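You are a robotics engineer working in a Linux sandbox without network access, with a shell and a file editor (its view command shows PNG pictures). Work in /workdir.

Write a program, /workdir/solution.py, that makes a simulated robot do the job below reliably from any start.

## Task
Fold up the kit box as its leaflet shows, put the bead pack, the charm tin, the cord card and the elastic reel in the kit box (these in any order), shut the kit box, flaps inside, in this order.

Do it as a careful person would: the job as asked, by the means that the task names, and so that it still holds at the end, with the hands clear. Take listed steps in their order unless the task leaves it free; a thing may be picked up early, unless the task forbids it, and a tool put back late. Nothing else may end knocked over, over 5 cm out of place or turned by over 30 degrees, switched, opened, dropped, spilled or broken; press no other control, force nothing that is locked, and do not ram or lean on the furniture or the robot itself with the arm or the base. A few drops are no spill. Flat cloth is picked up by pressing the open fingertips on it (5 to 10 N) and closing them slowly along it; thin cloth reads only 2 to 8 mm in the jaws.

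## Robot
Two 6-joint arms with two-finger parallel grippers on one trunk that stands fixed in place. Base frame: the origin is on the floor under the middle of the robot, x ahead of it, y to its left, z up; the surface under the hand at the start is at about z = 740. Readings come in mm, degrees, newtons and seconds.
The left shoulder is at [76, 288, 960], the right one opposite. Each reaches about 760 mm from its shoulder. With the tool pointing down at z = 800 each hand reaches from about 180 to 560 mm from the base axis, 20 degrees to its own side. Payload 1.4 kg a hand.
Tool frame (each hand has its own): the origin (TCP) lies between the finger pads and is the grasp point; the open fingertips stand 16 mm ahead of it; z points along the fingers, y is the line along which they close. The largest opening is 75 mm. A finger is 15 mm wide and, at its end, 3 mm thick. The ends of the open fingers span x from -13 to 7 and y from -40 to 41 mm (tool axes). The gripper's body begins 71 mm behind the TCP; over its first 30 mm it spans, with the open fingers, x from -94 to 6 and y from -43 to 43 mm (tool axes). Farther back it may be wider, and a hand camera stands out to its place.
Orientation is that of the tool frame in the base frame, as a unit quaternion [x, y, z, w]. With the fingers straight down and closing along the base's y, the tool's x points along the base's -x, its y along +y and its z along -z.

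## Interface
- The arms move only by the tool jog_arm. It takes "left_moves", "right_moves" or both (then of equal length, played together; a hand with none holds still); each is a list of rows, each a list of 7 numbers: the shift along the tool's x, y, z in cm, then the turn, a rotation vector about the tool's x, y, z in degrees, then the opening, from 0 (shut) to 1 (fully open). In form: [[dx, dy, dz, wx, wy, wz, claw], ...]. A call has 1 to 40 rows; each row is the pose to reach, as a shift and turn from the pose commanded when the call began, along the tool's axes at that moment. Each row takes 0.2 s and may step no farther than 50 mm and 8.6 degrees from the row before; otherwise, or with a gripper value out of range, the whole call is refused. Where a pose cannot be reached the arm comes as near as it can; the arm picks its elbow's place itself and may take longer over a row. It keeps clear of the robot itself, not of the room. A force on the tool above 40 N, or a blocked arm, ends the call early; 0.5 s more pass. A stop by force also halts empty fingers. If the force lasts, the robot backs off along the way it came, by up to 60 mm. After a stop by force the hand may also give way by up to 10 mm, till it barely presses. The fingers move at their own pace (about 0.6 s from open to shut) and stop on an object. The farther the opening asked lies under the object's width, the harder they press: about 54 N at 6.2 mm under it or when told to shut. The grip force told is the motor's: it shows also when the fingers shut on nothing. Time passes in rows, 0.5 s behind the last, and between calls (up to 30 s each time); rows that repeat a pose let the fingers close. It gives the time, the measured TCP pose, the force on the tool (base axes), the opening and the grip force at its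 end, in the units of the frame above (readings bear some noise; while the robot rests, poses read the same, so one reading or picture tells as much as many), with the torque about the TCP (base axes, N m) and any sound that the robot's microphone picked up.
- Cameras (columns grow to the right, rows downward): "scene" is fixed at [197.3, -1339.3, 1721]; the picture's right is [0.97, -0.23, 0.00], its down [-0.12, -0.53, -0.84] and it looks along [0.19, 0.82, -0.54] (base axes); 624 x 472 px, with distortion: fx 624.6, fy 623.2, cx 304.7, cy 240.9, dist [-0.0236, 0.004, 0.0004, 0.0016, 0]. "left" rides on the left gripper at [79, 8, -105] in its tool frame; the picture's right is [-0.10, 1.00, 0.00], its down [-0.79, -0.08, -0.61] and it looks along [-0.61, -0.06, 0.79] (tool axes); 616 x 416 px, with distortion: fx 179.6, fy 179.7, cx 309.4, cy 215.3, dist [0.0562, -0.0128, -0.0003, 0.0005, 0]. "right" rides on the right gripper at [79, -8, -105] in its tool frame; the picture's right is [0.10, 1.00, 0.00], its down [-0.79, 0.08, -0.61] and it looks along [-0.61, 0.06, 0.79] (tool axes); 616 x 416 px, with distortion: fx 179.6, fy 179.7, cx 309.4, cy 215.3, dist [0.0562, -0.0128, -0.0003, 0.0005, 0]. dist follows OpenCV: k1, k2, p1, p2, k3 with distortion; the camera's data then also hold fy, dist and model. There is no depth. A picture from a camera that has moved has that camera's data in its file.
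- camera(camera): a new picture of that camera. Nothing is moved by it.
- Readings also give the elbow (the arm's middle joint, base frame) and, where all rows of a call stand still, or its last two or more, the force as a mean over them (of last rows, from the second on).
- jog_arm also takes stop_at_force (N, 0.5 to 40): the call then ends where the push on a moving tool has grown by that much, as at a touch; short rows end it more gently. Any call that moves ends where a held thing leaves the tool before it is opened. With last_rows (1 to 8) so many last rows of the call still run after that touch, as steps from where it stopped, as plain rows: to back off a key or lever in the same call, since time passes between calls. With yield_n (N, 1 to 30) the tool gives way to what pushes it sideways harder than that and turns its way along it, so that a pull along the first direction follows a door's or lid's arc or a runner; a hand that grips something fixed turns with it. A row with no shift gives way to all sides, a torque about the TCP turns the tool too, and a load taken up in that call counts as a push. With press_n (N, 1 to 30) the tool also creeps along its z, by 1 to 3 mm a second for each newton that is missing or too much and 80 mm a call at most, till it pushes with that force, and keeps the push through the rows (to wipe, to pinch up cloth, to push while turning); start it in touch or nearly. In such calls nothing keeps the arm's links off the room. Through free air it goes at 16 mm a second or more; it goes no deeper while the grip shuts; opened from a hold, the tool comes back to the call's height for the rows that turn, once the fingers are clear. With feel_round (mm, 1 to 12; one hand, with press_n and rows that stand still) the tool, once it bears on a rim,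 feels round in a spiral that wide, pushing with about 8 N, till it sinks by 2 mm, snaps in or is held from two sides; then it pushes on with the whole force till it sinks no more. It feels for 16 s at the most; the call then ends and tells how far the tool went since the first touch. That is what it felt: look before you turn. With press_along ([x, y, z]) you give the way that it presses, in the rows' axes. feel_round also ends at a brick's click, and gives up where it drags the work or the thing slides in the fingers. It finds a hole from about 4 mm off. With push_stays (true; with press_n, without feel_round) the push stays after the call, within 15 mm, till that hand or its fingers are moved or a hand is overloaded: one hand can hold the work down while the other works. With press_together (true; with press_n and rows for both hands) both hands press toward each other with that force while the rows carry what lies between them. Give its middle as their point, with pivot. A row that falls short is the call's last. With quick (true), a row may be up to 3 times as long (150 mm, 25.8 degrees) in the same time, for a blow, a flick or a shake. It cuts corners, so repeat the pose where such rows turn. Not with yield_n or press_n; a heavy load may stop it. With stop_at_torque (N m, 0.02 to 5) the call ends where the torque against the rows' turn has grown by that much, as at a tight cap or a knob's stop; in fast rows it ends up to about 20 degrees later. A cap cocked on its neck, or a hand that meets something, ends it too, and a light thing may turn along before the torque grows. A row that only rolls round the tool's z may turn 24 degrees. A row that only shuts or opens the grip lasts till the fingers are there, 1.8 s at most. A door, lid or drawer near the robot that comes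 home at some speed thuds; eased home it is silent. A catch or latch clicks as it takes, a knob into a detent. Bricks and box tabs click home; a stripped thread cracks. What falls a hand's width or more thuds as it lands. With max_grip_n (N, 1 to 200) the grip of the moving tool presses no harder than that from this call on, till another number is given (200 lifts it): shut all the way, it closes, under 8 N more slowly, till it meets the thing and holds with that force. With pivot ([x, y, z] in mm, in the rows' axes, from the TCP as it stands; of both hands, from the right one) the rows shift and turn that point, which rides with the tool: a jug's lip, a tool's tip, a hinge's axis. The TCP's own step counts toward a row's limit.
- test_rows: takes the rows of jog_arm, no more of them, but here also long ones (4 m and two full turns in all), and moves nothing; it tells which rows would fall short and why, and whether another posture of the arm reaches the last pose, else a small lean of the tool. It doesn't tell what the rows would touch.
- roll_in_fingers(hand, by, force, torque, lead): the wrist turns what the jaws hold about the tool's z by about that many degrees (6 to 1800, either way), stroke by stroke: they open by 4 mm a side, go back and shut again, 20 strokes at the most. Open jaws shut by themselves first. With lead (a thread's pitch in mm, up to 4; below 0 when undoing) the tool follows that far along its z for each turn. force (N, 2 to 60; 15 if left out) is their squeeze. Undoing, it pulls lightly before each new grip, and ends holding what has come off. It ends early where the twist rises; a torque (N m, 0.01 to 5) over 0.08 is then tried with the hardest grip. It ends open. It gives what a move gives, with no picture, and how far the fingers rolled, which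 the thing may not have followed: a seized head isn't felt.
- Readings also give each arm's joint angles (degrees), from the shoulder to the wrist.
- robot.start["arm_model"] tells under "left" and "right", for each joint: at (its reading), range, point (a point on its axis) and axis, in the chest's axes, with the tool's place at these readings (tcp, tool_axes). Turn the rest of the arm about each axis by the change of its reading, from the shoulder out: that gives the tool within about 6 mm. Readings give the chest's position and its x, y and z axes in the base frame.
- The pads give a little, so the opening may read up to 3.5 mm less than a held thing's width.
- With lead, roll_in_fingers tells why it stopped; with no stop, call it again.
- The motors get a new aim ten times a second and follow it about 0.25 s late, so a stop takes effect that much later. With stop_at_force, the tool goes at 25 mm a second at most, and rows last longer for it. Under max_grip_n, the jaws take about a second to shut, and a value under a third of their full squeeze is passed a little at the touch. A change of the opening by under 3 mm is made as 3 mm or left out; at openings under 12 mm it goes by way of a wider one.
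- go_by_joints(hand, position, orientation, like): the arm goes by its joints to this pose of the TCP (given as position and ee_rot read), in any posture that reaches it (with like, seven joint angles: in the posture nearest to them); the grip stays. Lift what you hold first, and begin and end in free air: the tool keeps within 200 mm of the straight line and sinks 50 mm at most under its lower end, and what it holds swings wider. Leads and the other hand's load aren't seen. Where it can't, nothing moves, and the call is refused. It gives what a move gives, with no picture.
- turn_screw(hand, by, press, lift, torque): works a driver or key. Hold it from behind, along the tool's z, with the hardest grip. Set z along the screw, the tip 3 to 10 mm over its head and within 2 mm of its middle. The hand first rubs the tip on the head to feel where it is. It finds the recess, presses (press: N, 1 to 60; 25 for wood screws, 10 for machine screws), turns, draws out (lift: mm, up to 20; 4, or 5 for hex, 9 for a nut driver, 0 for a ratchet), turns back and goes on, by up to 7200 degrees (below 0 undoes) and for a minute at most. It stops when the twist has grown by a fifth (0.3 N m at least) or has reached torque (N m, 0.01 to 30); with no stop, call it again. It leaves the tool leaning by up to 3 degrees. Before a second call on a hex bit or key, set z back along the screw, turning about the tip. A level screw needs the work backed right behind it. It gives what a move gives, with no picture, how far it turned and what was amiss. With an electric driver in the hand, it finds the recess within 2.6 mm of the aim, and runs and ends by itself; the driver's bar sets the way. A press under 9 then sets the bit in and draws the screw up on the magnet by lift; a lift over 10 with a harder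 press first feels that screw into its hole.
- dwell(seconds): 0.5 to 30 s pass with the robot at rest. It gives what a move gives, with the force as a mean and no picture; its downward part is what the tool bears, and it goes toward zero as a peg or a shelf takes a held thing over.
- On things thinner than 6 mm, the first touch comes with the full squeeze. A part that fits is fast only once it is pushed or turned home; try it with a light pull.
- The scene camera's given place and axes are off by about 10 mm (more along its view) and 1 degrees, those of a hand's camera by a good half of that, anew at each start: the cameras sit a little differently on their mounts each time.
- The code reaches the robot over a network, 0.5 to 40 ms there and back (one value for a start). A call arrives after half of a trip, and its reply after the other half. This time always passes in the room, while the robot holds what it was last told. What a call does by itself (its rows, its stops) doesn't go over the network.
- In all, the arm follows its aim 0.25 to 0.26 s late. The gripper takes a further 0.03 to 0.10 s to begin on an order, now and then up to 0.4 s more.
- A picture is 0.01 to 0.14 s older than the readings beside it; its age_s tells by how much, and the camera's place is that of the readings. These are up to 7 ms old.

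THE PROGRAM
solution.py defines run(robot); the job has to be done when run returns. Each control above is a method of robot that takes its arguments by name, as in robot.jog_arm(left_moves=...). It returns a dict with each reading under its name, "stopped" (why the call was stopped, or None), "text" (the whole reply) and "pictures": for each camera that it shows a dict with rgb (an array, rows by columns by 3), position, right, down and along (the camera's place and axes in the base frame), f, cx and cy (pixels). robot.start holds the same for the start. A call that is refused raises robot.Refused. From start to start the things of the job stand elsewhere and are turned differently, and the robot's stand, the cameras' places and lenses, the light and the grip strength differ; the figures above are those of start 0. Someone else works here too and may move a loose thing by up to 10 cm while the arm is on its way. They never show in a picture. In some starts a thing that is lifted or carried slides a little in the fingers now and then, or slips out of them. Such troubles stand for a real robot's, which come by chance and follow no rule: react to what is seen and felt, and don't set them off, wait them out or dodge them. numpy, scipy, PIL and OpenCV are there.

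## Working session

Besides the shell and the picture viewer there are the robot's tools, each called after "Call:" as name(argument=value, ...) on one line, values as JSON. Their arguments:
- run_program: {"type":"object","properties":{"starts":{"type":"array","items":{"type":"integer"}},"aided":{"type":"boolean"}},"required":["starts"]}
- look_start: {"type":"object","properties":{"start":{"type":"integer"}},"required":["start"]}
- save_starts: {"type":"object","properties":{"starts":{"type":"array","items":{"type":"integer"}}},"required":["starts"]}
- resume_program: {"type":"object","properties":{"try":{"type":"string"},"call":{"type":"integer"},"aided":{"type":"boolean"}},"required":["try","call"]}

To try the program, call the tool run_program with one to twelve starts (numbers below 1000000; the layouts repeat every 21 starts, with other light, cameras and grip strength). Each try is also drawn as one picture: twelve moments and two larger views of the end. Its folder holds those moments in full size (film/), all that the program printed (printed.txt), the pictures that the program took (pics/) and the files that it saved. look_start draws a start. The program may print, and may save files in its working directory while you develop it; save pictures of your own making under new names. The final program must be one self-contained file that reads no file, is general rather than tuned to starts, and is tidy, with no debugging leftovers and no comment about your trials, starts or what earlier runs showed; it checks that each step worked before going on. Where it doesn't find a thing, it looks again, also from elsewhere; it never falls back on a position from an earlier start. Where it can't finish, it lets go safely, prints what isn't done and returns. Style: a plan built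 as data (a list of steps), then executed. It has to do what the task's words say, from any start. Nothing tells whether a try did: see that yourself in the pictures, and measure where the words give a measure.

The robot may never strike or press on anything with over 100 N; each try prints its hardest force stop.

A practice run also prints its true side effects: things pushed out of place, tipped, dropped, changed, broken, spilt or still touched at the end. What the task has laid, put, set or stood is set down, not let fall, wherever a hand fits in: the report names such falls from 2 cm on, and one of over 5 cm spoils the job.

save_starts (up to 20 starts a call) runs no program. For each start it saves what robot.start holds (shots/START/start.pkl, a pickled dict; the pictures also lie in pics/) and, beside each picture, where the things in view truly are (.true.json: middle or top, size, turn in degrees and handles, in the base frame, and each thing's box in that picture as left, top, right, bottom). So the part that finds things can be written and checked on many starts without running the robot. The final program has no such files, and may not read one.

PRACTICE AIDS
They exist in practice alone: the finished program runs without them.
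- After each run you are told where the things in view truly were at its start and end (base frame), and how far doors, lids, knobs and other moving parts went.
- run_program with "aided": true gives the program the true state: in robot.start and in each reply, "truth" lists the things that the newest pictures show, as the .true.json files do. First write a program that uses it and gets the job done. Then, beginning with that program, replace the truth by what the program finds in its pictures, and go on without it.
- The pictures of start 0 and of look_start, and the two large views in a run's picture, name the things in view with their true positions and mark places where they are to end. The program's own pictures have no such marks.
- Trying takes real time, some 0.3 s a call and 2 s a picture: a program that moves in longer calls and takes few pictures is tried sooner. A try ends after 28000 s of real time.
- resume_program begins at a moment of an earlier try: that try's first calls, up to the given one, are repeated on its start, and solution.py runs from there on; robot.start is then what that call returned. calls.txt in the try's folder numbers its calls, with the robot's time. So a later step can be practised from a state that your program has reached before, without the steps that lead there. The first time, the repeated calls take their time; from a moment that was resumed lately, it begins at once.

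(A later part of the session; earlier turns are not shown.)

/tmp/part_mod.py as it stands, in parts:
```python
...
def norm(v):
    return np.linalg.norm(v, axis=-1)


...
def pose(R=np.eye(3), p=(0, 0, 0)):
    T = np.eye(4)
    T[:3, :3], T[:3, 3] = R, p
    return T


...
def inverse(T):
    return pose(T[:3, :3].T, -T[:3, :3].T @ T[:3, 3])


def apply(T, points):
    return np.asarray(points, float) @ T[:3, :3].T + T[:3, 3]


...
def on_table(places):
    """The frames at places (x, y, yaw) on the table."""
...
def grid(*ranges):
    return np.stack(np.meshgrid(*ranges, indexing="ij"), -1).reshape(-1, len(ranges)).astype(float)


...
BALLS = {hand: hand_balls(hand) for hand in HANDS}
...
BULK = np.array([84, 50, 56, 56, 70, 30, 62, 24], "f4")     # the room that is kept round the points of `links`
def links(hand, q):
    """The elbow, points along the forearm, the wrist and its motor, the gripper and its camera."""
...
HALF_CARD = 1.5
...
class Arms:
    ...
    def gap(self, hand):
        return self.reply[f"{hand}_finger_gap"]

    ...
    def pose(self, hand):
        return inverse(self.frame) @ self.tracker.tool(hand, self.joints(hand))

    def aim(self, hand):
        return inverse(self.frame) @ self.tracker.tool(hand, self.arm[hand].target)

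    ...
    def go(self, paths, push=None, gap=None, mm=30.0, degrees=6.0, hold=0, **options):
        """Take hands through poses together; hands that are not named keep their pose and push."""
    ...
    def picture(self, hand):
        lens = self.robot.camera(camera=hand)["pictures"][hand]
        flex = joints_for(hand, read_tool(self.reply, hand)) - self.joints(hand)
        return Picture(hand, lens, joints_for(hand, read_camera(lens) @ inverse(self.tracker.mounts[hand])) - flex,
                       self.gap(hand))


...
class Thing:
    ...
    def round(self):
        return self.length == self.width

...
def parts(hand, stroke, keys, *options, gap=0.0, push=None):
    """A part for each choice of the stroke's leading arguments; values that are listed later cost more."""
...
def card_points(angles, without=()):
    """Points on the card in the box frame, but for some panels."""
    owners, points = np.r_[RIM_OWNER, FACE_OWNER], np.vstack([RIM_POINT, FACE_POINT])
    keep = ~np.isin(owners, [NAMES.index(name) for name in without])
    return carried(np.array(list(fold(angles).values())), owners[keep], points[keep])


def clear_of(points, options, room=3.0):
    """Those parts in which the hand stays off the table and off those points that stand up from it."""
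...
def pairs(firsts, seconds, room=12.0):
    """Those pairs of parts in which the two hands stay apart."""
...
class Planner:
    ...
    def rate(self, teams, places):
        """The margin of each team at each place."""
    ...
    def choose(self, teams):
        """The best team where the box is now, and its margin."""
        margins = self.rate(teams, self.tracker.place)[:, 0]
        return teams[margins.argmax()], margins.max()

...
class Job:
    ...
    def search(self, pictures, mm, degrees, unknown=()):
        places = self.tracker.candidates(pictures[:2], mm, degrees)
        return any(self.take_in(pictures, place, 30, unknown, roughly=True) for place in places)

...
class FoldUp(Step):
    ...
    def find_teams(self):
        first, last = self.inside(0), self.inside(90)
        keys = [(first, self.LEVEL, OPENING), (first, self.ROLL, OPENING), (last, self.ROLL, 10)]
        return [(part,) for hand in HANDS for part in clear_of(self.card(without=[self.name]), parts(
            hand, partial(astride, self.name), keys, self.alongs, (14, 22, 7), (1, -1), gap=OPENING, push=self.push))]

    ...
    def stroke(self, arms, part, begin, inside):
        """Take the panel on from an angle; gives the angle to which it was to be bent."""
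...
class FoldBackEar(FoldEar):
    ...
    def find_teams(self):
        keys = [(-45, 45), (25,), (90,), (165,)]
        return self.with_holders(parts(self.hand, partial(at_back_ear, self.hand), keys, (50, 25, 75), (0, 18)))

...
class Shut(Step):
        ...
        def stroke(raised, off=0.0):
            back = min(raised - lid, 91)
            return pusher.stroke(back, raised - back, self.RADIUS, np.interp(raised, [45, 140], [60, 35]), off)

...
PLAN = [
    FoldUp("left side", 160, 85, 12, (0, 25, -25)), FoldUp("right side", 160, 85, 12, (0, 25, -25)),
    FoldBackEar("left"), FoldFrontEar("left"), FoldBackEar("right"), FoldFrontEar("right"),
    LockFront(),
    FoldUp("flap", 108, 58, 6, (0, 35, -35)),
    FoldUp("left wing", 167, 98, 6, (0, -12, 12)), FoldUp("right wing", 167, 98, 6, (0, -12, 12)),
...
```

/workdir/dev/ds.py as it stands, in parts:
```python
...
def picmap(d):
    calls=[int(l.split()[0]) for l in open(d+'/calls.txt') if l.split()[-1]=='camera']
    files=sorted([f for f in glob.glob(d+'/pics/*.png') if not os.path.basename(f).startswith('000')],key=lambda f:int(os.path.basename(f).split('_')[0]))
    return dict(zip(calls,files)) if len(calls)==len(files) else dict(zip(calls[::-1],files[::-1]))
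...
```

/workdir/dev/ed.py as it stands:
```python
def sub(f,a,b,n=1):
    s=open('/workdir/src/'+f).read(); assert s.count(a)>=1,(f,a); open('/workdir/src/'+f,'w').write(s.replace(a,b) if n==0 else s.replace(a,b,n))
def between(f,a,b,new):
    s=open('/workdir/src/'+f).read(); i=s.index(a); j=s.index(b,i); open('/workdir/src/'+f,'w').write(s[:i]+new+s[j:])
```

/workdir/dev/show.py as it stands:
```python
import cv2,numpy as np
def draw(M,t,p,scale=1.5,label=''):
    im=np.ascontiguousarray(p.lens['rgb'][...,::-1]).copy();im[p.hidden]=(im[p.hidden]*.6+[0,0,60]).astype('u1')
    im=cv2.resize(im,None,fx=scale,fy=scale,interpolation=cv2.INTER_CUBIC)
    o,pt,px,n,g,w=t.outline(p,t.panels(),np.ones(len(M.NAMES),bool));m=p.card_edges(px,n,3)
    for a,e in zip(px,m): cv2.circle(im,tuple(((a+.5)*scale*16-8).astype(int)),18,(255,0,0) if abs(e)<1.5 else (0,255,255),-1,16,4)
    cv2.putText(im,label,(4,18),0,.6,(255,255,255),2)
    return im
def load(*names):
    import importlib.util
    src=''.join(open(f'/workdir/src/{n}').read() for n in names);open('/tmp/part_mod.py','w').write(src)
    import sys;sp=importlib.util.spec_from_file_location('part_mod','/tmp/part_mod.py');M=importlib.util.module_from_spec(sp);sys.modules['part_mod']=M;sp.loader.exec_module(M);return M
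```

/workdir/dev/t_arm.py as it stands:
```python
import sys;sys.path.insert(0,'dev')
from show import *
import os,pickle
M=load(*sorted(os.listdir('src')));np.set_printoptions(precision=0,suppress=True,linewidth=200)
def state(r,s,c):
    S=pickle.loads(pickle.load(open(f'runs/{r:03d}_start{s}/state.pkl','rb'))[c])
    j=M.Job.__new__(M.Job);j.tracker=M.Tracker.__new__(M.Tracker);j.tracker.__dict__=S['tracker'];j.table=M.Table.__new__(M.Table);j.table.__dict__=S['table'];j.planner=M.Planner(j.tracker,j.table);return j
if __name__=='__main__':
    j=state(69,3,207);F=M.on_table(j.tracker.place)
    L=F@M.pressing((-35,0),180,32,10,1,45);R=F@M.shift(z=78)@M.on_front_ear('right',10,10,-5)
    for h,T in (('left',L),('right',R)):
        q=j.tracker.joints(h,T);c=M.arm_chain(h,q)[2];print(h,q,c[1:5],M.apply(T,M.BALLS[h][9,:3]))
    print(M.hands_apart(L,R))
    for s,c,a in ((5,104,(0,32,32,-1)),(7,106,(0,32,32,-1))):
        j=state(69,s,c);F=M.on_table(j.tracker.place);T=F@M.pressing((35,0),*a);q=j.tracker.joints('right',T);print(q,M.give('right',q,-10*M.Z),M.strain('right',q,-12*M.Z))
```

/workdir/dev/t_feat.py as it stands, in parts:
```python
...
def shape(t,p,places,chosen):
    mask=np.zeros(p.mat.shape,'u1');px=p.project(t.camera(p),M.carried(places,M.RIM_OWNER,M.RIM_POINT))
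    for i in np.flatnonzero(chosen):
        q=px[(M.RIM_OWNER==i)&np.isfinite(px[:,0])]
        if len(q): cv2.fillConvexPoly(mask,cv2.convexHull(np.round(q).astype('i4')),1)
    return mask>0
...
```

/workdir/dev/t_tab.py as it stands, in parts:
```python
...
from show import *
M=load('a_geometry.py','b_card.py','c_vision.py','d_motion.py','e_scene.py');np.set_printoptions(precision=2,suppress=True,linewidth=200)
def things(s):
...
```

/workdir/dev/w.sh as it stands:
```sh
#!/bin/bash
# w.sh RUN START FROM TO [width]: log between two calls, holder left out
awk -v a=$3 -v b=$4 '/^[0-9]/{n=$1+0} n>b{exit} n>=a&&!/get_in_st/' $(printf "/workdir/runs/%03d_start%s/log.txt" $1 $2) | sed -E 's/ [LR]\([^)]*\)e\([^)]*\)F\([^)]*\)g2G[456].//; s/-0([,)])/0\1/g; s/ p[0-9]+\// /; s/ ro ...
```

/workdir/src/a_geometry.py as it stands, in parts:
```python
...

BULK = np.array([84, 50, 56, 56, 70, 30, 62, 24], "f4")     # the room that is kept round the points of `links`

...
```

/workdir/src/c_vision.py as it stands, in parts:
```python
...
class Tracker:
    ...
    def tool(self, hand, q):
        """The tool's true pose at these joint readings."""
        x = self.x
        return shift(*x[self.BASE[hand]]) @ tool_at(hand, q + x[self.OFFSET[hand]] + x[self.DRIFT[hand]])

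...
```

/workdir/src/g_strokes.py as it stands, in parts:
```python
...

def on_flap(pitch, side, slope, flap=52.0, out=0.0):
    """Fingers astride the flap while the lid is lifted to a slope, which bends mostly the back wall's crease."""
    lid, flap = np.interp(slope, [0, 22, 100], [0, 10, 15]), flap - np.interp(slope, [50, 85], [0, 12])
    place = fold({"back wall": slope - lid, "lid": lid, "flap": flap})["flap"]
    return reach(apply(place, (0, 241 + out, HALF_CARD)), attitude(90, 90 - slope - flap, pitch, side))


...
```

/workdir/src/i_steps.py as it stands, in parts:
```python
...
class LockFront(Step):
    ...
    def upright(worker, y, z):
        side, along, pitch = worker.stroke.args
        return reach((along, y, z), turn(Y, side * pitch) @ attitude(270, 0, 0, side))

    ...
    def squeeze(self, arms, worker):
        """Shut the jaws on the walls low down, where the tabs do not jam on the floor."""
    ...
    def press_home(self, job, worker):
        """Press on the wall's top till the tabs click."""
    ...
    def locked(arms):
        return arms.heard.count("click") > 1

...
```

```bash
cd /workdir && for s in 140; do sed -n '/== 6/,/== 7/p' runs/079_start$s/log.txt | grep "draw_in\|press_h\|FAILED\|team" | sed -E 's/ L\([^)]*\)e\([^)]*\)F\([^)]*\)g2G[456].//; s/lead\[.*//; s/draw_in.?//; s/-0([,)])/0\1/g' | cut -c1-105; done; for s in 126 128 133 135 136 137 141; do echo "-- $s";  sed -n '/== 6/,/== 7/p' runs/079_start$s/log.txt | grep "draw_in\|press_h\|FAILED" | sed -E 's/ L\([^)]*\)e\([^)]*\)F\([^)]*\)g2G[456].//; s/lead\[.*//; s/draw_in.?//; s/-0([,)])/0\1/g; s/ box\([^)]*\)//; s/ [LR]S=[0-9]+//g; s/ [lr]fe=[0-9]+//g' | cut -c1-85 | head -9; done
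```

```text
   team@205 [('r', [-1, -35, 25]), ('l', ['right', 90, 15, 42])] margin 4
232 squeeze R(-38,-51,4)e(-3,2,-1)F(0,0,-4)g32 wt=96 iw=54 box(-2,-3,-1;1;t0)
233 squeeze R(-37,-60,5)e(-2,1,-1)g8G59 LS=88 fw=90 wt=70 iw=111
234 p1939/R(-36,-56,5)e(-1,5,-1)g18 wt=74 iw=96
235 p1939/R(-36,-56,14)e(-1,5,-5)g17G2 RS=92 box(-2,0,4;1;t2)
236 p1939/R(-37,-59,15)e(-2,2,-4)g9G15 wt=70 iw=110 box(-2,1,4;1;t3)
237 p1939/R(-40,-55,8)e(-5,6,4)F(0,0,-13)g9G38 wt=72 iw=108 RS=90
238 p1939/R(-40,-55,8)e(-5,6,4)F(0,0,-12)g9G38
239 squeeze R(-42,-65,4)e(-7,-12,-1)F(0,0,-4)g32 wt=74 iw=104
240 squeeze R(-37,-59,5)e(-2,2,-1)g8G58
241 p1939/R(-37,-61,5)e(-2,0,-1)g19
242 p1939/R(-37,-63,17)e(-2,-2,-2)g19 wt=76
243 p1939/R(-36,-60,20)e(-1,1,1)g9G32
244 p1939/R(-38,-54,18)e(-3,7,14)F(0,0,-13)g9G32
245 p1939/R(-37,-54,19)e(-2,7,15)F(0,0,-12)g9G32
246 squeeze R(-43,-67,6)e(-8,-14,1)F(0,0,-4)g32 
   FAILED stopped in row 2 (right hand): the force on the tool passed its limit at 40 N (the readings are
   team@260 [('r', [-1, 10, 25]), ('l', ['right', 90, 28, 42])] margin 9
268 squeeze R(-4,-62,3)e(-14,-9,-2)F(0,0,-4)g32
269 squeeze R(0,-63,4)e(-10,-2,-2)g8G58 wt=78
270 p1939/R(6,-62,5)e(-4,-1,-1)g18
271 p1939/R(9,-63,15)e(-1,-2,-4)g18
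272 p1939/R(10,-63,18)e(0,-2,-1)g9G23
273 p1939/R(9,-57,18)e(-1,4,14)F(0,0,-12)g9G23
274 p1939/R(9,-57,17)e(-1,4,13)F(0,0,-12)g9G59
275 squeeze R(4,-67,4)e(-6,-14,-1)F(0,0,-4)g28 
   FAILED stopped in row 2 (right hand): the force on the tool passed its limit at 40 N (the readings are
   team@292 [('r', [-1, -15, 25]), ('l', ['right', 90, 15, 42])] margin 8
300 squeeze R(-28,-63,3)e(-13,-10,-2)F(0,0,-4)g32
301 squeeze R(-22,-60,5)e(-7,1,-1)g8G59
302 p1939/R(-18,-60,4)e(-3,1,-2)g18
303 p1939/R(-16,-62,18)e(-1,-1,-1)g18
304 p1939/R(-14,-60,20)e(1,1,1)g9G23 wt=79
305 p1939/R(-16,-54,19)e(-1,7,15)F(0,0,-12)g9G24
306 p1939/R(-16,-55,19)e(-1,6,15)F(0,0,-12)g9G59
307 squeeze R(-23,-66,5)e(-8,-13,0)F(0,0,-4)g28 
   FAILED stopped in row 2 (right hand): the force on the tool passed its limit at 40 N (the readings are
   team@316 [('r', [-1, 10, 38]), ('l', ['right', 90, 28, 42])] margin 8
324 squeeze R(-4,-61,3)e(-14,-8,-2)F(0,0,-4)g32 box(-3,0,0;0;t0)
325 squeeze R(3,-63,4)e(-7,-2,-2)g8G58 box(-2,0,1;0;t0) !! heard: click, click
326 p1939/R(6,-63,5)e(-4,-2,-1)g18
327 p1939/R(7,-64,14)e(-3,-3,-5)g18
328 p1939/R(7,-63,16)e(-3,-2,-3)g9G12 box(-2,0,1;0;t0)
329 p1939/R(6,-57,15)e(-4,4,11)F(0,0,-10)g9G13
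330 p1939/R(6,-57,15)e(-4,4,11)F(0,0,-10)g9G59
331 p1939/R(12,-63,9)e(2,-2,3)g30 box(-2,0,1;0;t0)
332 p1939/R(10,-66,82)e(0,-5,-3)g30 box(-2,0,1;0;t0)
-- 126
227 squeeze R(-17,-51,5)e(-2,2,0)F(0,0,-4)g32G2 iw=51 fw=88
228 squeeze R(-15,-60,4)e(0,1,-2)g8G45 iw=106 wt=74 fw=90
229 p1939/R(-15,-61,4)e(0,0,-2)g16 iw=102 wt=76
230 p1939/R(-17,-62,13)e(-2,-1,-6)g16
231 p1939/R(-16,-60,16)e(-1,1,-3)g9G21 wt=78
232 p1939/R(-14,-60,21)e(1,1,17)F(0,0,-13)g9G21
233 p1939/R(-14,-59,20)e(1,2,16)F(0,0,-12)g9G54
234 squeeze R(-20,-60,5)e(-5,-7,0)F(0,0,-4)g32 iw=100
235 squeeze R(-17,-60,5)e(-2,1,-1)g8G54
-- 128
241 squeeze R(8,-50,7)e(-2,3,2)F(0,0,-4)g32 wt=96 fw=88 iw=53
242 squeeze R(11,-61,7)e(1,0,1)g8G48 wt=71 fw=90 iw=109
243 p1939/R(10,-61,7)e(0,0,1)g18
244 p1939/R(9,-62,15)e(-1,-1,-4)g18 iw=106
245 p1939/R(10,-61,18)e(0,0,-1)g9G10 iw=110
246 p1939/R(11,-58,10)e(1,3,6)F(0,0,-15)g9G10 wt=82 iw=99 !! heard: click, click
247 p1939/R(11,-59,9)e(1,2,5)F(0,0,-12)g8G51
248 p1939/R(18,-63,13)e(8,-2,7)g30
249 p1939/R(15,-67,81)e(5,-6,-4)g30
-- 133
227 squeeze R(40,-50,2)e(5,3,-3)F(0,0,-4)g32 wt=94 fw=88
228 squeeze R(37,-57,2)e(2,4,-4)g8G56 iw=109 wt=71 fw=90
229 p1939/R(36,-58,2)e(1,3,-4)g17
230 p1939/R(39,-60,10)e(4,1,-9)g18 iw=106
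231 p1939/R(36,-57,19)e(1,4,0)g9G12 iw=110
232 p1939/R(33,-57,19)e(-2,4,15)F(0,0,-11)g9G13 iw=100 wt=81 !! heard: click, click
233 p1939/R(33,-57,19)e(-2,4,15)F(0,0,-11)g9G57
234 p1939/R(35,-61,9)e(0,0,3)g30
235 p1939/R(36,-64,83)e(1,-3,-2)g30
-- 135
210 squeeze R(30,-49,6)e(-5,4,1)F(0,0,-4)g32 iw=53 fw=89
211 squeeze R(33,-58,6)e(-2,3,0)g8G50 iw=109 wt=71
212 p1939/R(32,-58,6)e(-3,3,0)g17
213 p1939/R(32,-60,12)e(-3,1,-7)g18G1 iw=105
214 p1939/R(32,-58,15)e(-3,3,-4)g9G28 iw=109
215 p1939/R(33,-55,19)e(-2,6,15)F(0,0,-16)g9G28
216 p1939/R(33,-56,18)e(-2,5,14)F(0,0,-12)g9G28
217 squeeze R(29,-61,7)e(-6,-8,2)F(0,0,-4)g24 
   FAILED stopped in row 2 (right hand): the force on the tool passed its limit at 40
-- 136
198 squeeze L(-36,-49,4)e(-1,4,-1)F(0,0,-4)g32 R(96,15,20)e(2,0,1)F(0,3,-12)g2G57 iw=
199 squeeze L(-36,-57,4)e(-1,4,-2)g8G57 R(96,19,20)e(2,5,1)F(0,3,-12)g2G57 iw=110 wt=
200 p1939/L(-36,-53,4)e(-1,8,-2)g17G2 R(96,20,20)e(2,5,1)F(0,3,-12)g2G57 iw=97 wt=73
201 p1939/L(-36,-54,15)e(-1,7,-4)g17G2 R(96,20,20)e(2,5,1)F(0,3,-12)g2G56
202 p1939/L(-36,-57,16)e(-1,4,-3)g9G26 R(96,20,20)e(3,5,1)F(0,3,-12)g2G57 iw=109 wt=7
203 p1939/L(-40,-53,12)e(-5,8,8)F(0,0,-17)g9G25 R(96,20,20)e(2,5,1)F(0,3,-12)g2G58 iw
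204 p1939/L(-39,-54,11)e(-4,7,7)F(0,0,-12)g9G26 R(96,20,20)e(2,5,1)F(0,3,-12)g2G57
205 squeeze L(-39,-60,5)e(-4,-7,0)F(0,0,-4)g32 R(96,20,20)e(2,5,1)F(0,3,-12)g2G57 iw=
206 squeeze L(-38,-56,4)e(-3,5,-2)g9G56 R(97,20,20)e(3,6,1)F(0,3,-12)g2G57
-- 137
250 squeeze R(-20,-51,5)e(-5,2,0)F(0,0,-4)g32 fw=88 wt=96 iw=51
251 squeeze R(-17,-62,5)e(-2,-1,-1)g8G60 fw=90 wt=70 iw=110
252 p1939/R(-17,-59,5)e(-2,2,-1)g15G3 wt=73 iw=99
253 p1939/R(-17,-59,10)e(-2,2,-9)g16G4 iw=97
254 p1939/R(-17,-62,11)e(-2,-1,-8)g9G15 wt=70 iw=110
255 p1939/R(-17,-59,8)e(-2,2,4)F(0,0,-14)g9G11 wt=78 iw=102
256 p1939/R(-17,-60,8)e(-2,1,4)F(0,0,-12)g8G61
257 squeeze R(-19,-69,6)e(-4,-16,1)F(0,0,-4)g32 iw=100
258 squeeze R(-15,-62,5)e(0,-1,-1)g8G60
-- 141
225 squeeze R(8,-51,4)e(-2,2,-1)F(0,0,-4)g33G2 iw=50
226 squeeze R(9,-61,4)e(-1,0,-2)g8G51 fw=90 wt=71 iw=110
227 p1939/R(8,-61,3)e(-2,0,-3)g18 iw=108
228 p1939/R(10,-62,16)e(0,-1,-3)g18
229 p1939/R(10,-61,22)e(0,0,3)g9G12 iw=110
230 p1939/R(11,-59,7)e(1,2,3)F(0,0,-17)g9G12 wt=82 iw=98 !! heard: click, click
231 p1939/R(11,-60,6)e(1,1,2)F(0,0,-12)g8G52
232 p1939/R(10,-63,8)e(0,-2,2)g30
233 p1939/R(11,-61,85)e(1,0,0)g30
```

```bash
cd /workdir && for f in runs/079_start* runs/073_start* runs/078*; do echo -n "${f: -3}: "; sed -n '/== 6/,/== 7/p' $f/log.txt | grep "draw_in\|press_h\|FAILED" | python3 -c "
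import sys,re
out=[]
for l in sys.stdin:
    if 'FAILED' in l: out.append('FAIL'); continue
    l=re.sub(r' [LR]\([^)]*\)e\([^)]*\)F\([^)]*\)g2G[456].','',l)
    c='*' if 'click' in l else ''
    m=re.search(r'F\(([^)]*)\)g(\d+)G(\d+)',l); w=re.search(r'wt=(\d+)',l); w='w'+w[1] if w else ''
    if 'press_h' in l: out.append('P'+w+c)
    elif 'squeeze' in l:
        if c or re.search(r'g[89]G',l): out.append('S'+w+c)
    elif m and (int(m[1].split(',')[2])!=-12 or c or w): out.append(f'D{m[3]}{w}'+c)
print(*out)
"; done
```

```text
126: Sw74 D21 S D11*
128: Sw71 D10w82*
133: Sw71 D13w81* D57
134: Sw70 D8w82*
135: Sw71 D28 FAIL Sw69 D29 S D31 S D26 P P P Pw74 P P P P P P P P Pw80 P*
136: Sw70 D25w74 S D11w82*
137: Sw70 D11w78 S D23
138: 
140: Sw70 D38w72 S D32 FAIL Sw78 FAIL S FAIL S* D13 D59
141: Sw71 D12w82*
144: 
146: 
106: D2 D11w82* P P P P P P
108: D1w94 D10w80* P P P P P P
109: FAIL D11 P Pw21 P P P Pw23 Pw60 Pw31 Pw25 P P P Pw41 Pw61 Pw26 P P P Pw32 Pw44 Pw60 FAIL D7w39 D10 D37w10 P Pw26 P P P Pw38 Pw62 Pw34 P P P FAIL D4w43 D14w33 D54 FAIL FAIL
110: D2w96 D10w81* D53 P P P P P P
111: D22w80* P P P P P P
117: 
118: D2 D10w83* P P P P P P
121: D33 D34 P P P P Pw56 P P P Pw53 P P P Pw56 P P P P Pw53 P P Pw56 P Pw57 P FAIL D11w80* D56 P P P P P P
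122: D11 P Pw74 P P P Pw78 Pw81*
124: D2 D12w81* P P P P P P
109: Sw71 D14w80*
```

```bash
cd /workdir && python3 - <<'EOF'
import sys;sys.path.insert(0,'dev')
from ed import *
between('i_steps.py','    def draw_in(self, arms, worker):','    def press_home(','''    def grip_lightly(self, arms, worker):
        """Take the walls between the fingers high up, so lightly that the fingers can slide down them."""
        hand, T = worker.hand, self.upright(worker, -61, 19)
        for most in (7.5, 10, 7.5, 9):
            arms.go({hand: T}, gap={hand: 17}, mm=6, hold=1)
            arms.go({hand: T}, gap={hand: 0}, hold=7, max_grip_n=most)
            if arms.gap(hand) < 11 and arms.reply[f"{hand}_grasp_force"] < 17:
                return

    def draw_in(self, arms, worker):
        """Slide down the squeezed walls, which draws the tabs into their slots."""
        hand, at = worker.hand, partial(self.upright, worker)
        for _ in range(3):
            self.squeeze(arms, worker)
            if not self.locked(arms):
                arms.go({hand: at(-61, 6)}, gap={hand: 17}, hold=1)
                self.grip_lightly(arms, worker)
                arms.go({hand: at(-61, 4)}, {hand: -17 * Z}, mm=3, hold=3)
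                arms.go({hand: at(-61, 4)}, {hand: -12 * Z}, hold=2, max_grip_n=200)
            arms.go({hand: arms.pose(hand)}, hold=1)
            if self.locked(arms):
                break
        arms.go({hand: arms.aim(hand)}, gap={hand: 30}, hold=3)
        arms.go({hand: at(-61, 85)})

''')
EOF
grep -n "leant" runs/079_*/log.txt | sed -E 's/.*start([0-9]+).*:([0-9]+ [a-z0-9_\/]+).*!!/\1 \2/' | cut -c1-200; grep -h "pics@" runs/079_*/log.txt; bash dev/w.sh 79 140 460 482 150 | sed 's/!!.*/!!/'
```

```text
135 424 p1975/follow the right forearm leant on something, up to 9 N
135 428 p1976/wait the right forearm leant on something, up to 9 N
135 429 p1977 the right forearm leant on something, up to 6 N
140 469 p1975/follow the right forearm leant on something, up to 14 N
140 473 p1975/follow the right forearm leant on something, up to 15 N
140 474 p1975/follow the right forearm leant on something, up to 16 N
140 475 p1975/follow the right forearm leant on something, up to 17 N
140 476 p1975/follow the right forearm leant on something, up to 17 N
140 477 p1976/wait the right forearm leant on something, up to 16 N
140 478 p1977 the right forearm leant on something, up to 16 N
   pics@427 47,58,0,42,88,141,35 46,40,0,119,-13,120,88
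   pics@472 43,54,0,46,84,132,18 48,39,0,115,-9,112,105
460 hold R(-4,16,2)e(-4,-2,1)F(0,0,-8)
461 p1972 L(1,260,53)e(1,1,0)g34 R(-4,16,2)e(-4,-2,1)F(0,0,-8)
462 p1973 L(-1,234,15)e(-1,0,0)g34 R(-4,16,2)e(-4,-2,1)F(0,0,-8)
463 grip L(-1,234,14)e(-1,0,-2)g2G59 R(-4,16,2)e(-4,-2,1)F(0,0,-8)
464 follow R(-4,16,2)e(-4,-2,1)F(0,0,-8) bw=9 lid=7 flap=54 box(1,3,-1;-0;t0)
465 follow R(-4,17,2)e(-4,-1,1)F(0,0,-8) bw=20 lid=12 box(1,3,-1;-0;t0)
466 follow R(-4,18,3)e(-4,0,1)F(0,1,-8) bw=35 box(2,3,-1;-0;t0)
467 follow R(-4,18,2)e(-4,0,1)F(0,1,-8) bw=51 flap=51 box(1,4,-1;-0;t0)
468 follow R(-4,18,2)e(-4,0,1)F(0,1,-8) bw=67 flap=47 box(1,4,0;-0;t0)
469 follow R(-4,18,2)e(-4,0,0)F(0,0,-8) bw=75 lid=7 box(2,4,-1;-0;t0) !!
   pics@472 43,54,0,46,84,132,18 48,39,0,115,-9,112,105
473 follow R(-3,19,3)e(-3,1,1)F(0,2,-8) box(2,4,-1;-0;t0) !!
474 follow R(-2,19,4)e(-2,1,2)F(0,4,-8) box(2,4,-1;-0;t0) !!
475 follow R(-2,19,4)e(-2,1,2)F(0,4,-8) box(2,4,-1;-0;t0) !!
476 follow R(-2,19,4)e(-2,1,2)F(0,4,-8) box(2,4,-1;-0;t0) !!
477 wait R(-1,19,4)e(-1,1,2)F(0,4,-8) box(2,4,-1;-0;t0) !!
478 p1977 L(0,184,125)e(0,4,0)g2G60 R(-3,18,2)e(-3,0,1)F(0,0,-8) bw=41 lid=2 flap=59 box(2,4,0;1;t0) !!
479 p1978 L(-1,185,125)e(-1,5,0)g40 R(-3,18,2)e(-3,0,1)F(0,0,-8) bw=38 flap=56 box(2,4,-1;1;t0)
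480 p1979 L(0,172,172)e(0,1,-2)g40 R(-3,18,2)e(-3,0,1)F(0,0,-8) box(2,4,-1;1;t0)
481 review/rise L(1,172,199)e(1,0,6)g40 R(0,17,194)e(3,-1,1) lid=0 box(-1,-3,-1;-0;t0)
   look@483 ok n2 fit95,138 place(401,18,-23) off(-1,0,-1;0.5)
   scanned bw=32(37) lid=8(0)
== 11 put the bead pack in the box @483 742s real 3508s
   team@483 [('r', [270, 21])] margin 10
```

```bash
cd /workdir && python3 - <<'EOF'
import sys;sys.path.insert(0,'dev')
from ds import *
P=picmap('runs/079_start140');print([P[k] for k in (470,471,472)])
a=cv2.imread(P[470]);print(a.shape)
import subprocess
a=cv2.resize(a[40:330,200:560],None,fx=3,fy=3,interpolation=cv2.INTER_CUBIC)
b=np.vstack([cv2.imread(P[471]),cv2.imread(P[472])]);b=cv2.resize(b,(int(b.shape[1]*a.shape[0]/b.shape[0]),a.shape[0]))
cv2.imwrite('v/a.png',np.hstack([a,b]))
EOF
grep "team@" runs/079_start{126,128,133,135,137,140,141}/log.txt | grep "\[\[\|\[0, " | grep "'l', \[[0-9]*, 1\]), ('r', \[\[" | cut -c9-140
```

```text
['runs/079_start140/pics/515_scene.png', 'runs/079_start140/pics/516_left.png', 'runs/079_start140/pics/517_right.png']
(472, 624, 3)
_start126/log.txt:   team@356 [('l', [12, 1]), ('r', [[0, 0], 235, 32, 32, -1])] margin 5
_start128/log.txt:   team@379 [('l', [0, 1]), ('r', [[0, 18], 235, 32, 15, -1])] margin 7
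_start133/log.txt:   team@369 [('l', [12, 1]), ('r', [[0, 0], 235, 32, 32, -1])] margin 5
_start135/log.txt:   team@408 [('l', [25, 1]), ('r', [[0, 0], 235, 32, 32, -1])] margin 4
_start137/log.txt:   team@403 [('l', [0, 1]), ('r', [[0, 18], 235, 32, 15, -1])] margin 6
_start140/log.txt:   team@453 [('l', [12, 1]), ('r', [[0, 18], 235, 32, 15, -1])] margin 4
_start141/log.txt:   team@360 [('l', [0, 1]), ('r', [[0, 18], 235, 32, 15, -1])] margin 6
```

View /workdir/v/a.png

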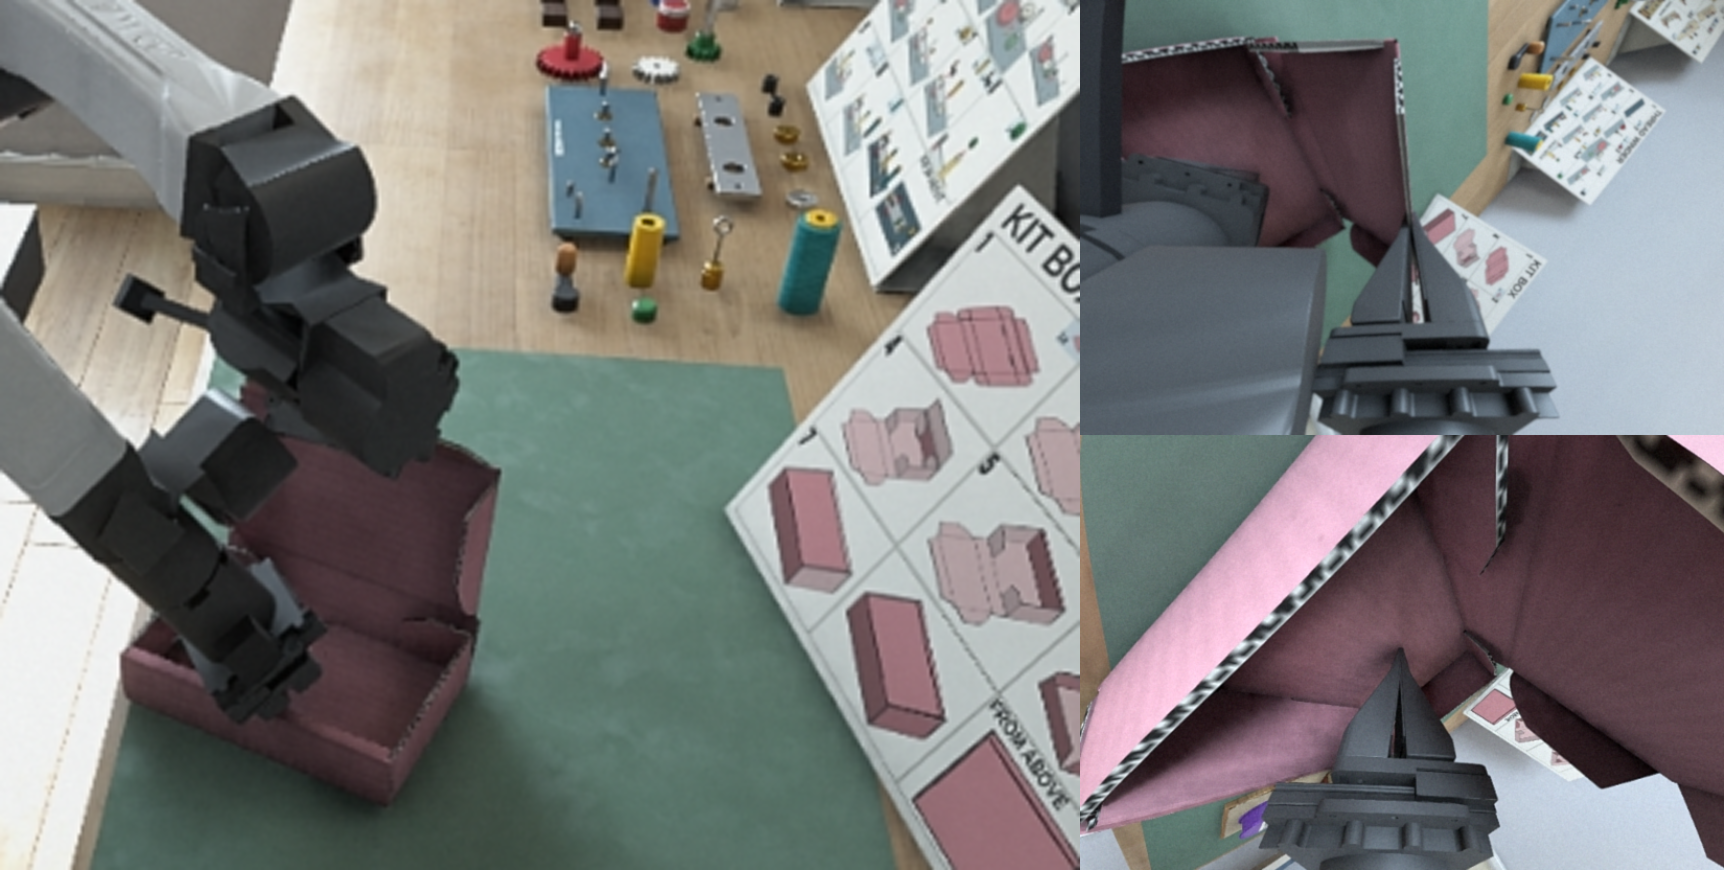

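```bash
cd /workdir && cat > dev/t_g.py <<'EOF'
from t_arm import *
for r,s,c,ql,qr,ang in ((79,140,453,[43,54,46,84,132,18],[48,39,115,-9,112,105],{'back wall':75,'lid':7,'flap':47}),(79,135,408,[47,58,42,88,141,35],[46,40,119,-13,120,88],{'back wall':78,'lid':9,'flap':47})):
    j=state(r,s,c);t=j.tracker;F=M.on_table(t.place)
    import json,glob
    sys.path.insert(0,'dev');from ds import picmap,picture
    P=picmap(f'runs/079_start{s}');n={140:472,135:427}[s]
    q={h:picture(t,P[k]).q for h,k in (('left',n-1),('right',n))}
    print(s,t.place,q)
    L={h:M.apply(M.inverse(F),M.links(h,q[h]+t.x[t.OFFSET[h]])+t.x[t.BASE[h]]) for h in M.HANDS}
    print(L['right'][3:].tolist().__repr__()[:0],np.array(L['right'][2:]).round().tolist())
    card=M.card_points({**t.angles,**ang})
    for i in (3,4,5):
        d=M.norm(card-L['right'][i]);print(' link',i,'card',d.min().round(),card[d.argmin()],'left balls',(M.norm(M.apply(M.inverse(F)@t.tool('left',q['left']),M.BALLS['left'][:,:3])-L['right'][i])-M.BALLS['left'][:,3]).min().round())
EOF
python3 dev/t_g.py
```

```text
140 [404.  17. -21.] {'left': array([ 43.,  54.,  46.,  84., 132.,  18.]), 'right': array([ 49.,  39., 115.,  -9., 113., 105.])}
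 [[-93.0, -144.0, 291.0], [-75.0, -95.0, 225.0], [-63.0, -63.0, 159.0], [-40.0, -5.0, 192.0], [-30.0, -45.0, 105.0], [-125.0, 35.0, 93.0]]
 link 3 card 169.0 [-68.  70. 187.] left balls 96.0
 link 4 card 111.0 [-62. -58.  48.] left balls 92.0
 link 5 card 75.0 [-40.  70. 187.] left balls 35.0
135 [428.   3.  -6.] {'left': array([ 47.,  58.,  42.,  88., 141.,  35.]), 'right': array([ 46.,  40., 119., -14., 120.,  88.])}
 [[-156.0, -119.0, 287.0], [-128.0, -83.0, 216.0], [-101.0, -50.0, 155.0], [-65.0, -5.0, 195.0], [-56.0, -44.0, 108.0], [-134.0, 44.0, 66.0]]
 link 3 card 152.0 [-89.  44. 141.] left balls 79.0
 link 4 card 96.0 [-89.  44. 141.] left balls 86.0
 link 5 card 61.0 [-64.  55. 187.] left balls 28.0
```

```bash
cd /workdir && cat dev/t_plan.py | cut -c1-250; cat > dev/t_g.py <<'EOF'
from t_arm import *
st=M.PLAN[10];teams=st.find_teams();print(len(teams))
for b in (30,44):
  M.BULK[5]=b
  for r,s,c in ((79,140,453),(79,135,408),(79,126,356),(79,128,379),(79,133,369),(79,137,403),(79,141,360)):
    j=state(r,s,c);team,m=j.planner.choose(teams)
    pl=j.tracker.place+M.grid(np.arange(-60,61,15),np.arange(-60,61,15),np.arange(-30,31,7.5))
    best=j.planner.best(teams,pl)
    print(b,s,j.tracker.place,[p.stroke.args for p in team],round(m,1),'near best',best.max().round(1),pl[best.argmax()],(best>6).sum())
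EOF
python3 dev/t_g.py
```

```text
import sys,pickle,time,glob,os;sys.path.insert(0,'dev')
from show import *
M=load(*sorted(os.listdir('src')));np.set_printoptions(precision=0,suppress=True,linewidth=200)
D=pickle.load(open('dev/tabs.pkl','rb'))
def mkjob(s):
    j=M.Job.__new__(M.Job);j.tracker=M.Tracker.__new__(M.Tracker);j.tracker.__dict__=pickle.loads(pickle.dumps(D[s][0]));j.table=M.Table.__new__(M.Table);j.table.__dict__=pickle.loads(pickle.dumps(D[s][1]));j.planner=M.Planner(j.tracker,j.table);retu
short=lambda st:''.join(w[0] for w in st.title.split()[1:] if w not in('the','up','in','box','and')) or 'shut'
def sim(s,verbose=False):
    j=mkjob(s);t0=time.time();out=[]
    for i,st in enumerate(M.PLAN):
        for _ in range(6):
            team,m=j.planner.choose(st.teams(j))
            if m>=M.ENOUGH: break
            grips=M.side_grips() if j.tracker.angles['left side']>55 else M.flat_grips()
            path=j.planner.route(grips,(k.teams(j) for k in M.PLAN[i:]))
            if len(path)<2: break
            g,path=j.planner.leg(grips,path);j.tracker.expect_place(path[-1]);out.append('>%d,%d,%d'%tuple(path[-1]))
        out.append(f'{short(st)}{m:.0f}' if m>=M.ENOUGH else f'**{short(st)}{m:.0f}**')
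        if verbose: print(st.title,[(p.hand[0],p.stroke.args) for p in team])
        j.tracker.expect_angles(st.result)
        if isinstance(st,M.Pack): del j.table.goods[st.name]
    print(s,' '.join(out),'%.0fs'%(time.time()-t0),flush=True)
if __name__=='__main__':
    if len(sys.argv)<2:
        j=mkjob(19)
        for st in M.PLAN: t0=time.time();T=st.teams(j);print(st.title,len(T),[len({t[k] for t in T}) for k in range(len(T[0]))] if T else '','%.1f'%(time.time()-t0))
        print(len(M.flat_grips()),[M.tip_of(M.tool_at(h,M.PARKS[0])) for h in M.HANDS])
    for s in sys.argv[1:]: sim(int(s.rstrip('v')),'v' in s)
37
30 140 [404.  17. -21.] [(12, 1), ((0, 18), 235, 32, 15, -1)] 3.5 near best 3.7 [344.  47. -14.] 0
30 135 [428.   3.  -6.] [(25, 1), ((0, 0), 235, 32, 32, -1)] 4.0 near best 4.3 [383.  33.   2.] 0
30 126 [385. 125.   2.] [(12, 1), ((0, 0), 235, 32, 32, -1)] 5.4 near best 5.5 [340. 155.  -5.] 0
30 128 [346. 162.  -9.] [(0, 1), ((0, 18), 235, 32, 15, -1)] 6.9 near best 7.1 [376. 102.  -1.] 18
30 133 [456. 153.  -7.] [(12, 1), ((0, 0), 235, 32, 32, -1)] 5.4 near best 7.6 [396.  93.  -7.] 23
30 137 [362. 202.  -6.] [(0, 1), ((0, 18), 235, 32, 15, -1)] 5.6 near best 5.6 [362. 187.  -6.] 0
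30 141 [372. 158. -12.] [(0, 1), ((0, 18), 235, 32, 15, -1)] 6.5 near best 7.1 [342. 143. -12.] 8
44 140 [404.  17. -21.] [(12, 1), ((0, 0), 235, 32, 32, -1)] 0.6 near best 1.0 [344.  77. -21.] 0
44 135 [428.   3.  -6.] [(25, 1), ((0, 0), 235, 32, 32, -1)] 0.2 near best 3.2 [443.  18. -13.] 0
44 126 [385. 125.   2.] [(25, 1), ((0, 0), 270, 32, 15, -1)] 3.3 near best 4.8 [355. 155.   2.] 0
44 128 [346. 162.  -9.] [(0, 1), ((0, 18), 235, 32, 15, -1)] 2.2 near best 5.1 [391. 117.  -9.] 0
44 133 [456. 153.  -7.] [(12, 1), ((0, 0), 235, 32, 32, -1)] 3.2 near best 6.0 [411.  93. -15.] 0
44 137 [362. 202.  -6.] [(0, 1), ((0, 0), 235, 32, 32, -1)] 1.5 near best 5.2 [407. 217.   1.] 0
44 141 [372. 158. -12.] [(0, 1), ((0, 18), 235, 32, 15, -1)] 1.9 near best 5.0 [342.  98. -19.] 0
```

```bash
cd /workdir && python3 - <<'EOF'
import sys;sys.path.insert(0,'dev')
from ed import *
sub('a_geometry.py','BULK = np.array([84, 50, 56, 56, 70, 30, 62, 24], "f4")','BULK = np.array([84, 50, 56, 56, 70, 42, 62, 24], "f4")')
sub('g_strokes.py','def on_flap(pitch, side, slope,','def on_flap(along, pitch, side, slope,')
sub('g_strokes.py','(0, 241 + out, HALF_CARD)','(along, 241 + out, HALF_CARD)')
EOF
cat > dev/t_g.py <<'EOF'
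from t_arm import *
st=M.PLAN[10]
W=M.parts("left", M.on_flap, [(0,), (45,), (88,)], (0,-35,35),(12, 0, 25,38), (1,), gap=34)
up=np.vstack([st.card(), st.card(also={"back wall": 80, "lid": 15})])
S=M.clear_of(up,M.parts("right", M.pressing, [()], [(0, 0), (0, 18),(35,10),(-35,10)], (270, 235, 300,330,210), (32, 42, 20), (15, 32,3), (-1,1),push=-9*M.Z))
for p in W+S:p.cost=0
teams=M.pairs(W,S);print(len(W),len(S),len(teams))
j=state(79,140,453)
pl=M.grid((370,420,470),(0,80,160,230),(-40,-20,0,20))
R=j.planner.rate(teams,pl)
best=np.full(len(pl),-9.)
for k in range(6):
    gain=np.clip(np.maximum(R,best),0,9).sum(1);i=gain.argmax();best=np.maximum(best,R[i])
    print([p.stroke.args for p in teams[i]],(best>4).sum(),(best>7).sum(),len(pl))
print(best.reshape(12,4).T)
EOF
python3 dev/t_g.py
```

```text
12 89 974
[(-35, 38, 1), ((35, 10), 270, 32, 3, -1)] 8 6 48
[(-35, 38, 1), ((35, 10), 270, 20, 32, 1)] 8 8 48
[(0, 38, 1), ((0, 0), 270, 32, 3, -1)] 8 8 48
[(0, 12, 1), ((0, 0), 270, 32, 15, -1)] 8 8 48
[(0, 12, 1), ((0, 0), 270, 32, 15, -1)] 8 8 48
[(0, 12, 1), ((0, 0), 270, 32, 15, -1)] 8 8 48
[[ 9.  9. -7. -9.  9.  8. -9. -9. -9. -9. -9. -9.]
 [ 1. 10. -9. -9.  3. 10. -9. -9.  7. 10. -9. -9.]
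 [-9. -8. -9. -9. -9. -4. -9. -9. -9. -5. -9. -9.]
 [-9. -7. -9. -9. -9. -9. -9. -9. -9. -9. -9. -9.]]
```

```bash
cd /workdir && cat > dev/t_g.py <<'EOF'
from t_arm import *
st=M.PLAN[10]
W=M.parts("left", M.on_flap, [(0,), (45,), (88,)], (0,-35,35),(12, 0, 25,38), (1,), gap=34)
up=np.vstack([st.card(), st.card(also={"back wall": 80, "lid": 15})])
S=M.clear_of(up,M.parts("right", M.pressing, [()], [(0, 0), (0, 18),(35,10),(-35,10)], (270, 235, 300), (32, 42, 20), (15, 32,5), (-1,1),push=-9*M.Z))
for p in W+S:p.cost=0
teams=M.pairs(W,S);print(len(W),len(S),len(teams))
R=[]
for r,s,c in ((79,140,453),(79,135,408),(79,126,356),(79,128,379),(79,133,369),(79,137,403),(79,141,360)):
    j=state(r,s,c)
    pl=j.tracker.place+M.grid((-45,0,45),(-45,0,45),(-20,0,20))
    R.append(j.planner.rate(teams,pl))
R=np.hstack(R);best=np.full(R.shape[1],-9.)
for k in range(9):
    gain=np.clip(np.maximum(R,best),0,9).sum(1);i=gain.argmax();best=np.maximum(best,R[i])
    print([p.stroke.args for p in teams[i]],(best>4).sum(),(best>7).sum(),len(best))
print(best[13::27])
EOF
python3 dev/t_g.py
```

```text
12 78 841
[(-35, 38, 1), ((35, 10), 270, 32, 5, -1)] 47 39 189
[(0, 38, 1), ((35, 10), 270, 32, 5, -1)] 61 50 189
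[(35, 38, 1), ((35, 10), 270, 32, 5, -1)] 68 53 189
[(35, 25, 1), ((-35, 10), 235, 32, 15, 1)] 70 53 189
[(-35, 38, 1), ((0, 0), 270, 32, 15, -1)] 75 55 189
[(-35, 38, 1), ((0, 0), 270, 32, 5, -1)] 79 58 189
[(35, 0, 1), ((35, 10), 235, 32, 5, 1)] 83 58 189
[(0, 38, 1), ((0, 0), 270, 32, 5, -1)] 85 60 189
[(-35, 38, 1), ((35, 10), 300, 32, 15, -1)] 85 62 189
[ 6. -2.  5.  6.  7.  8.  9.]
```

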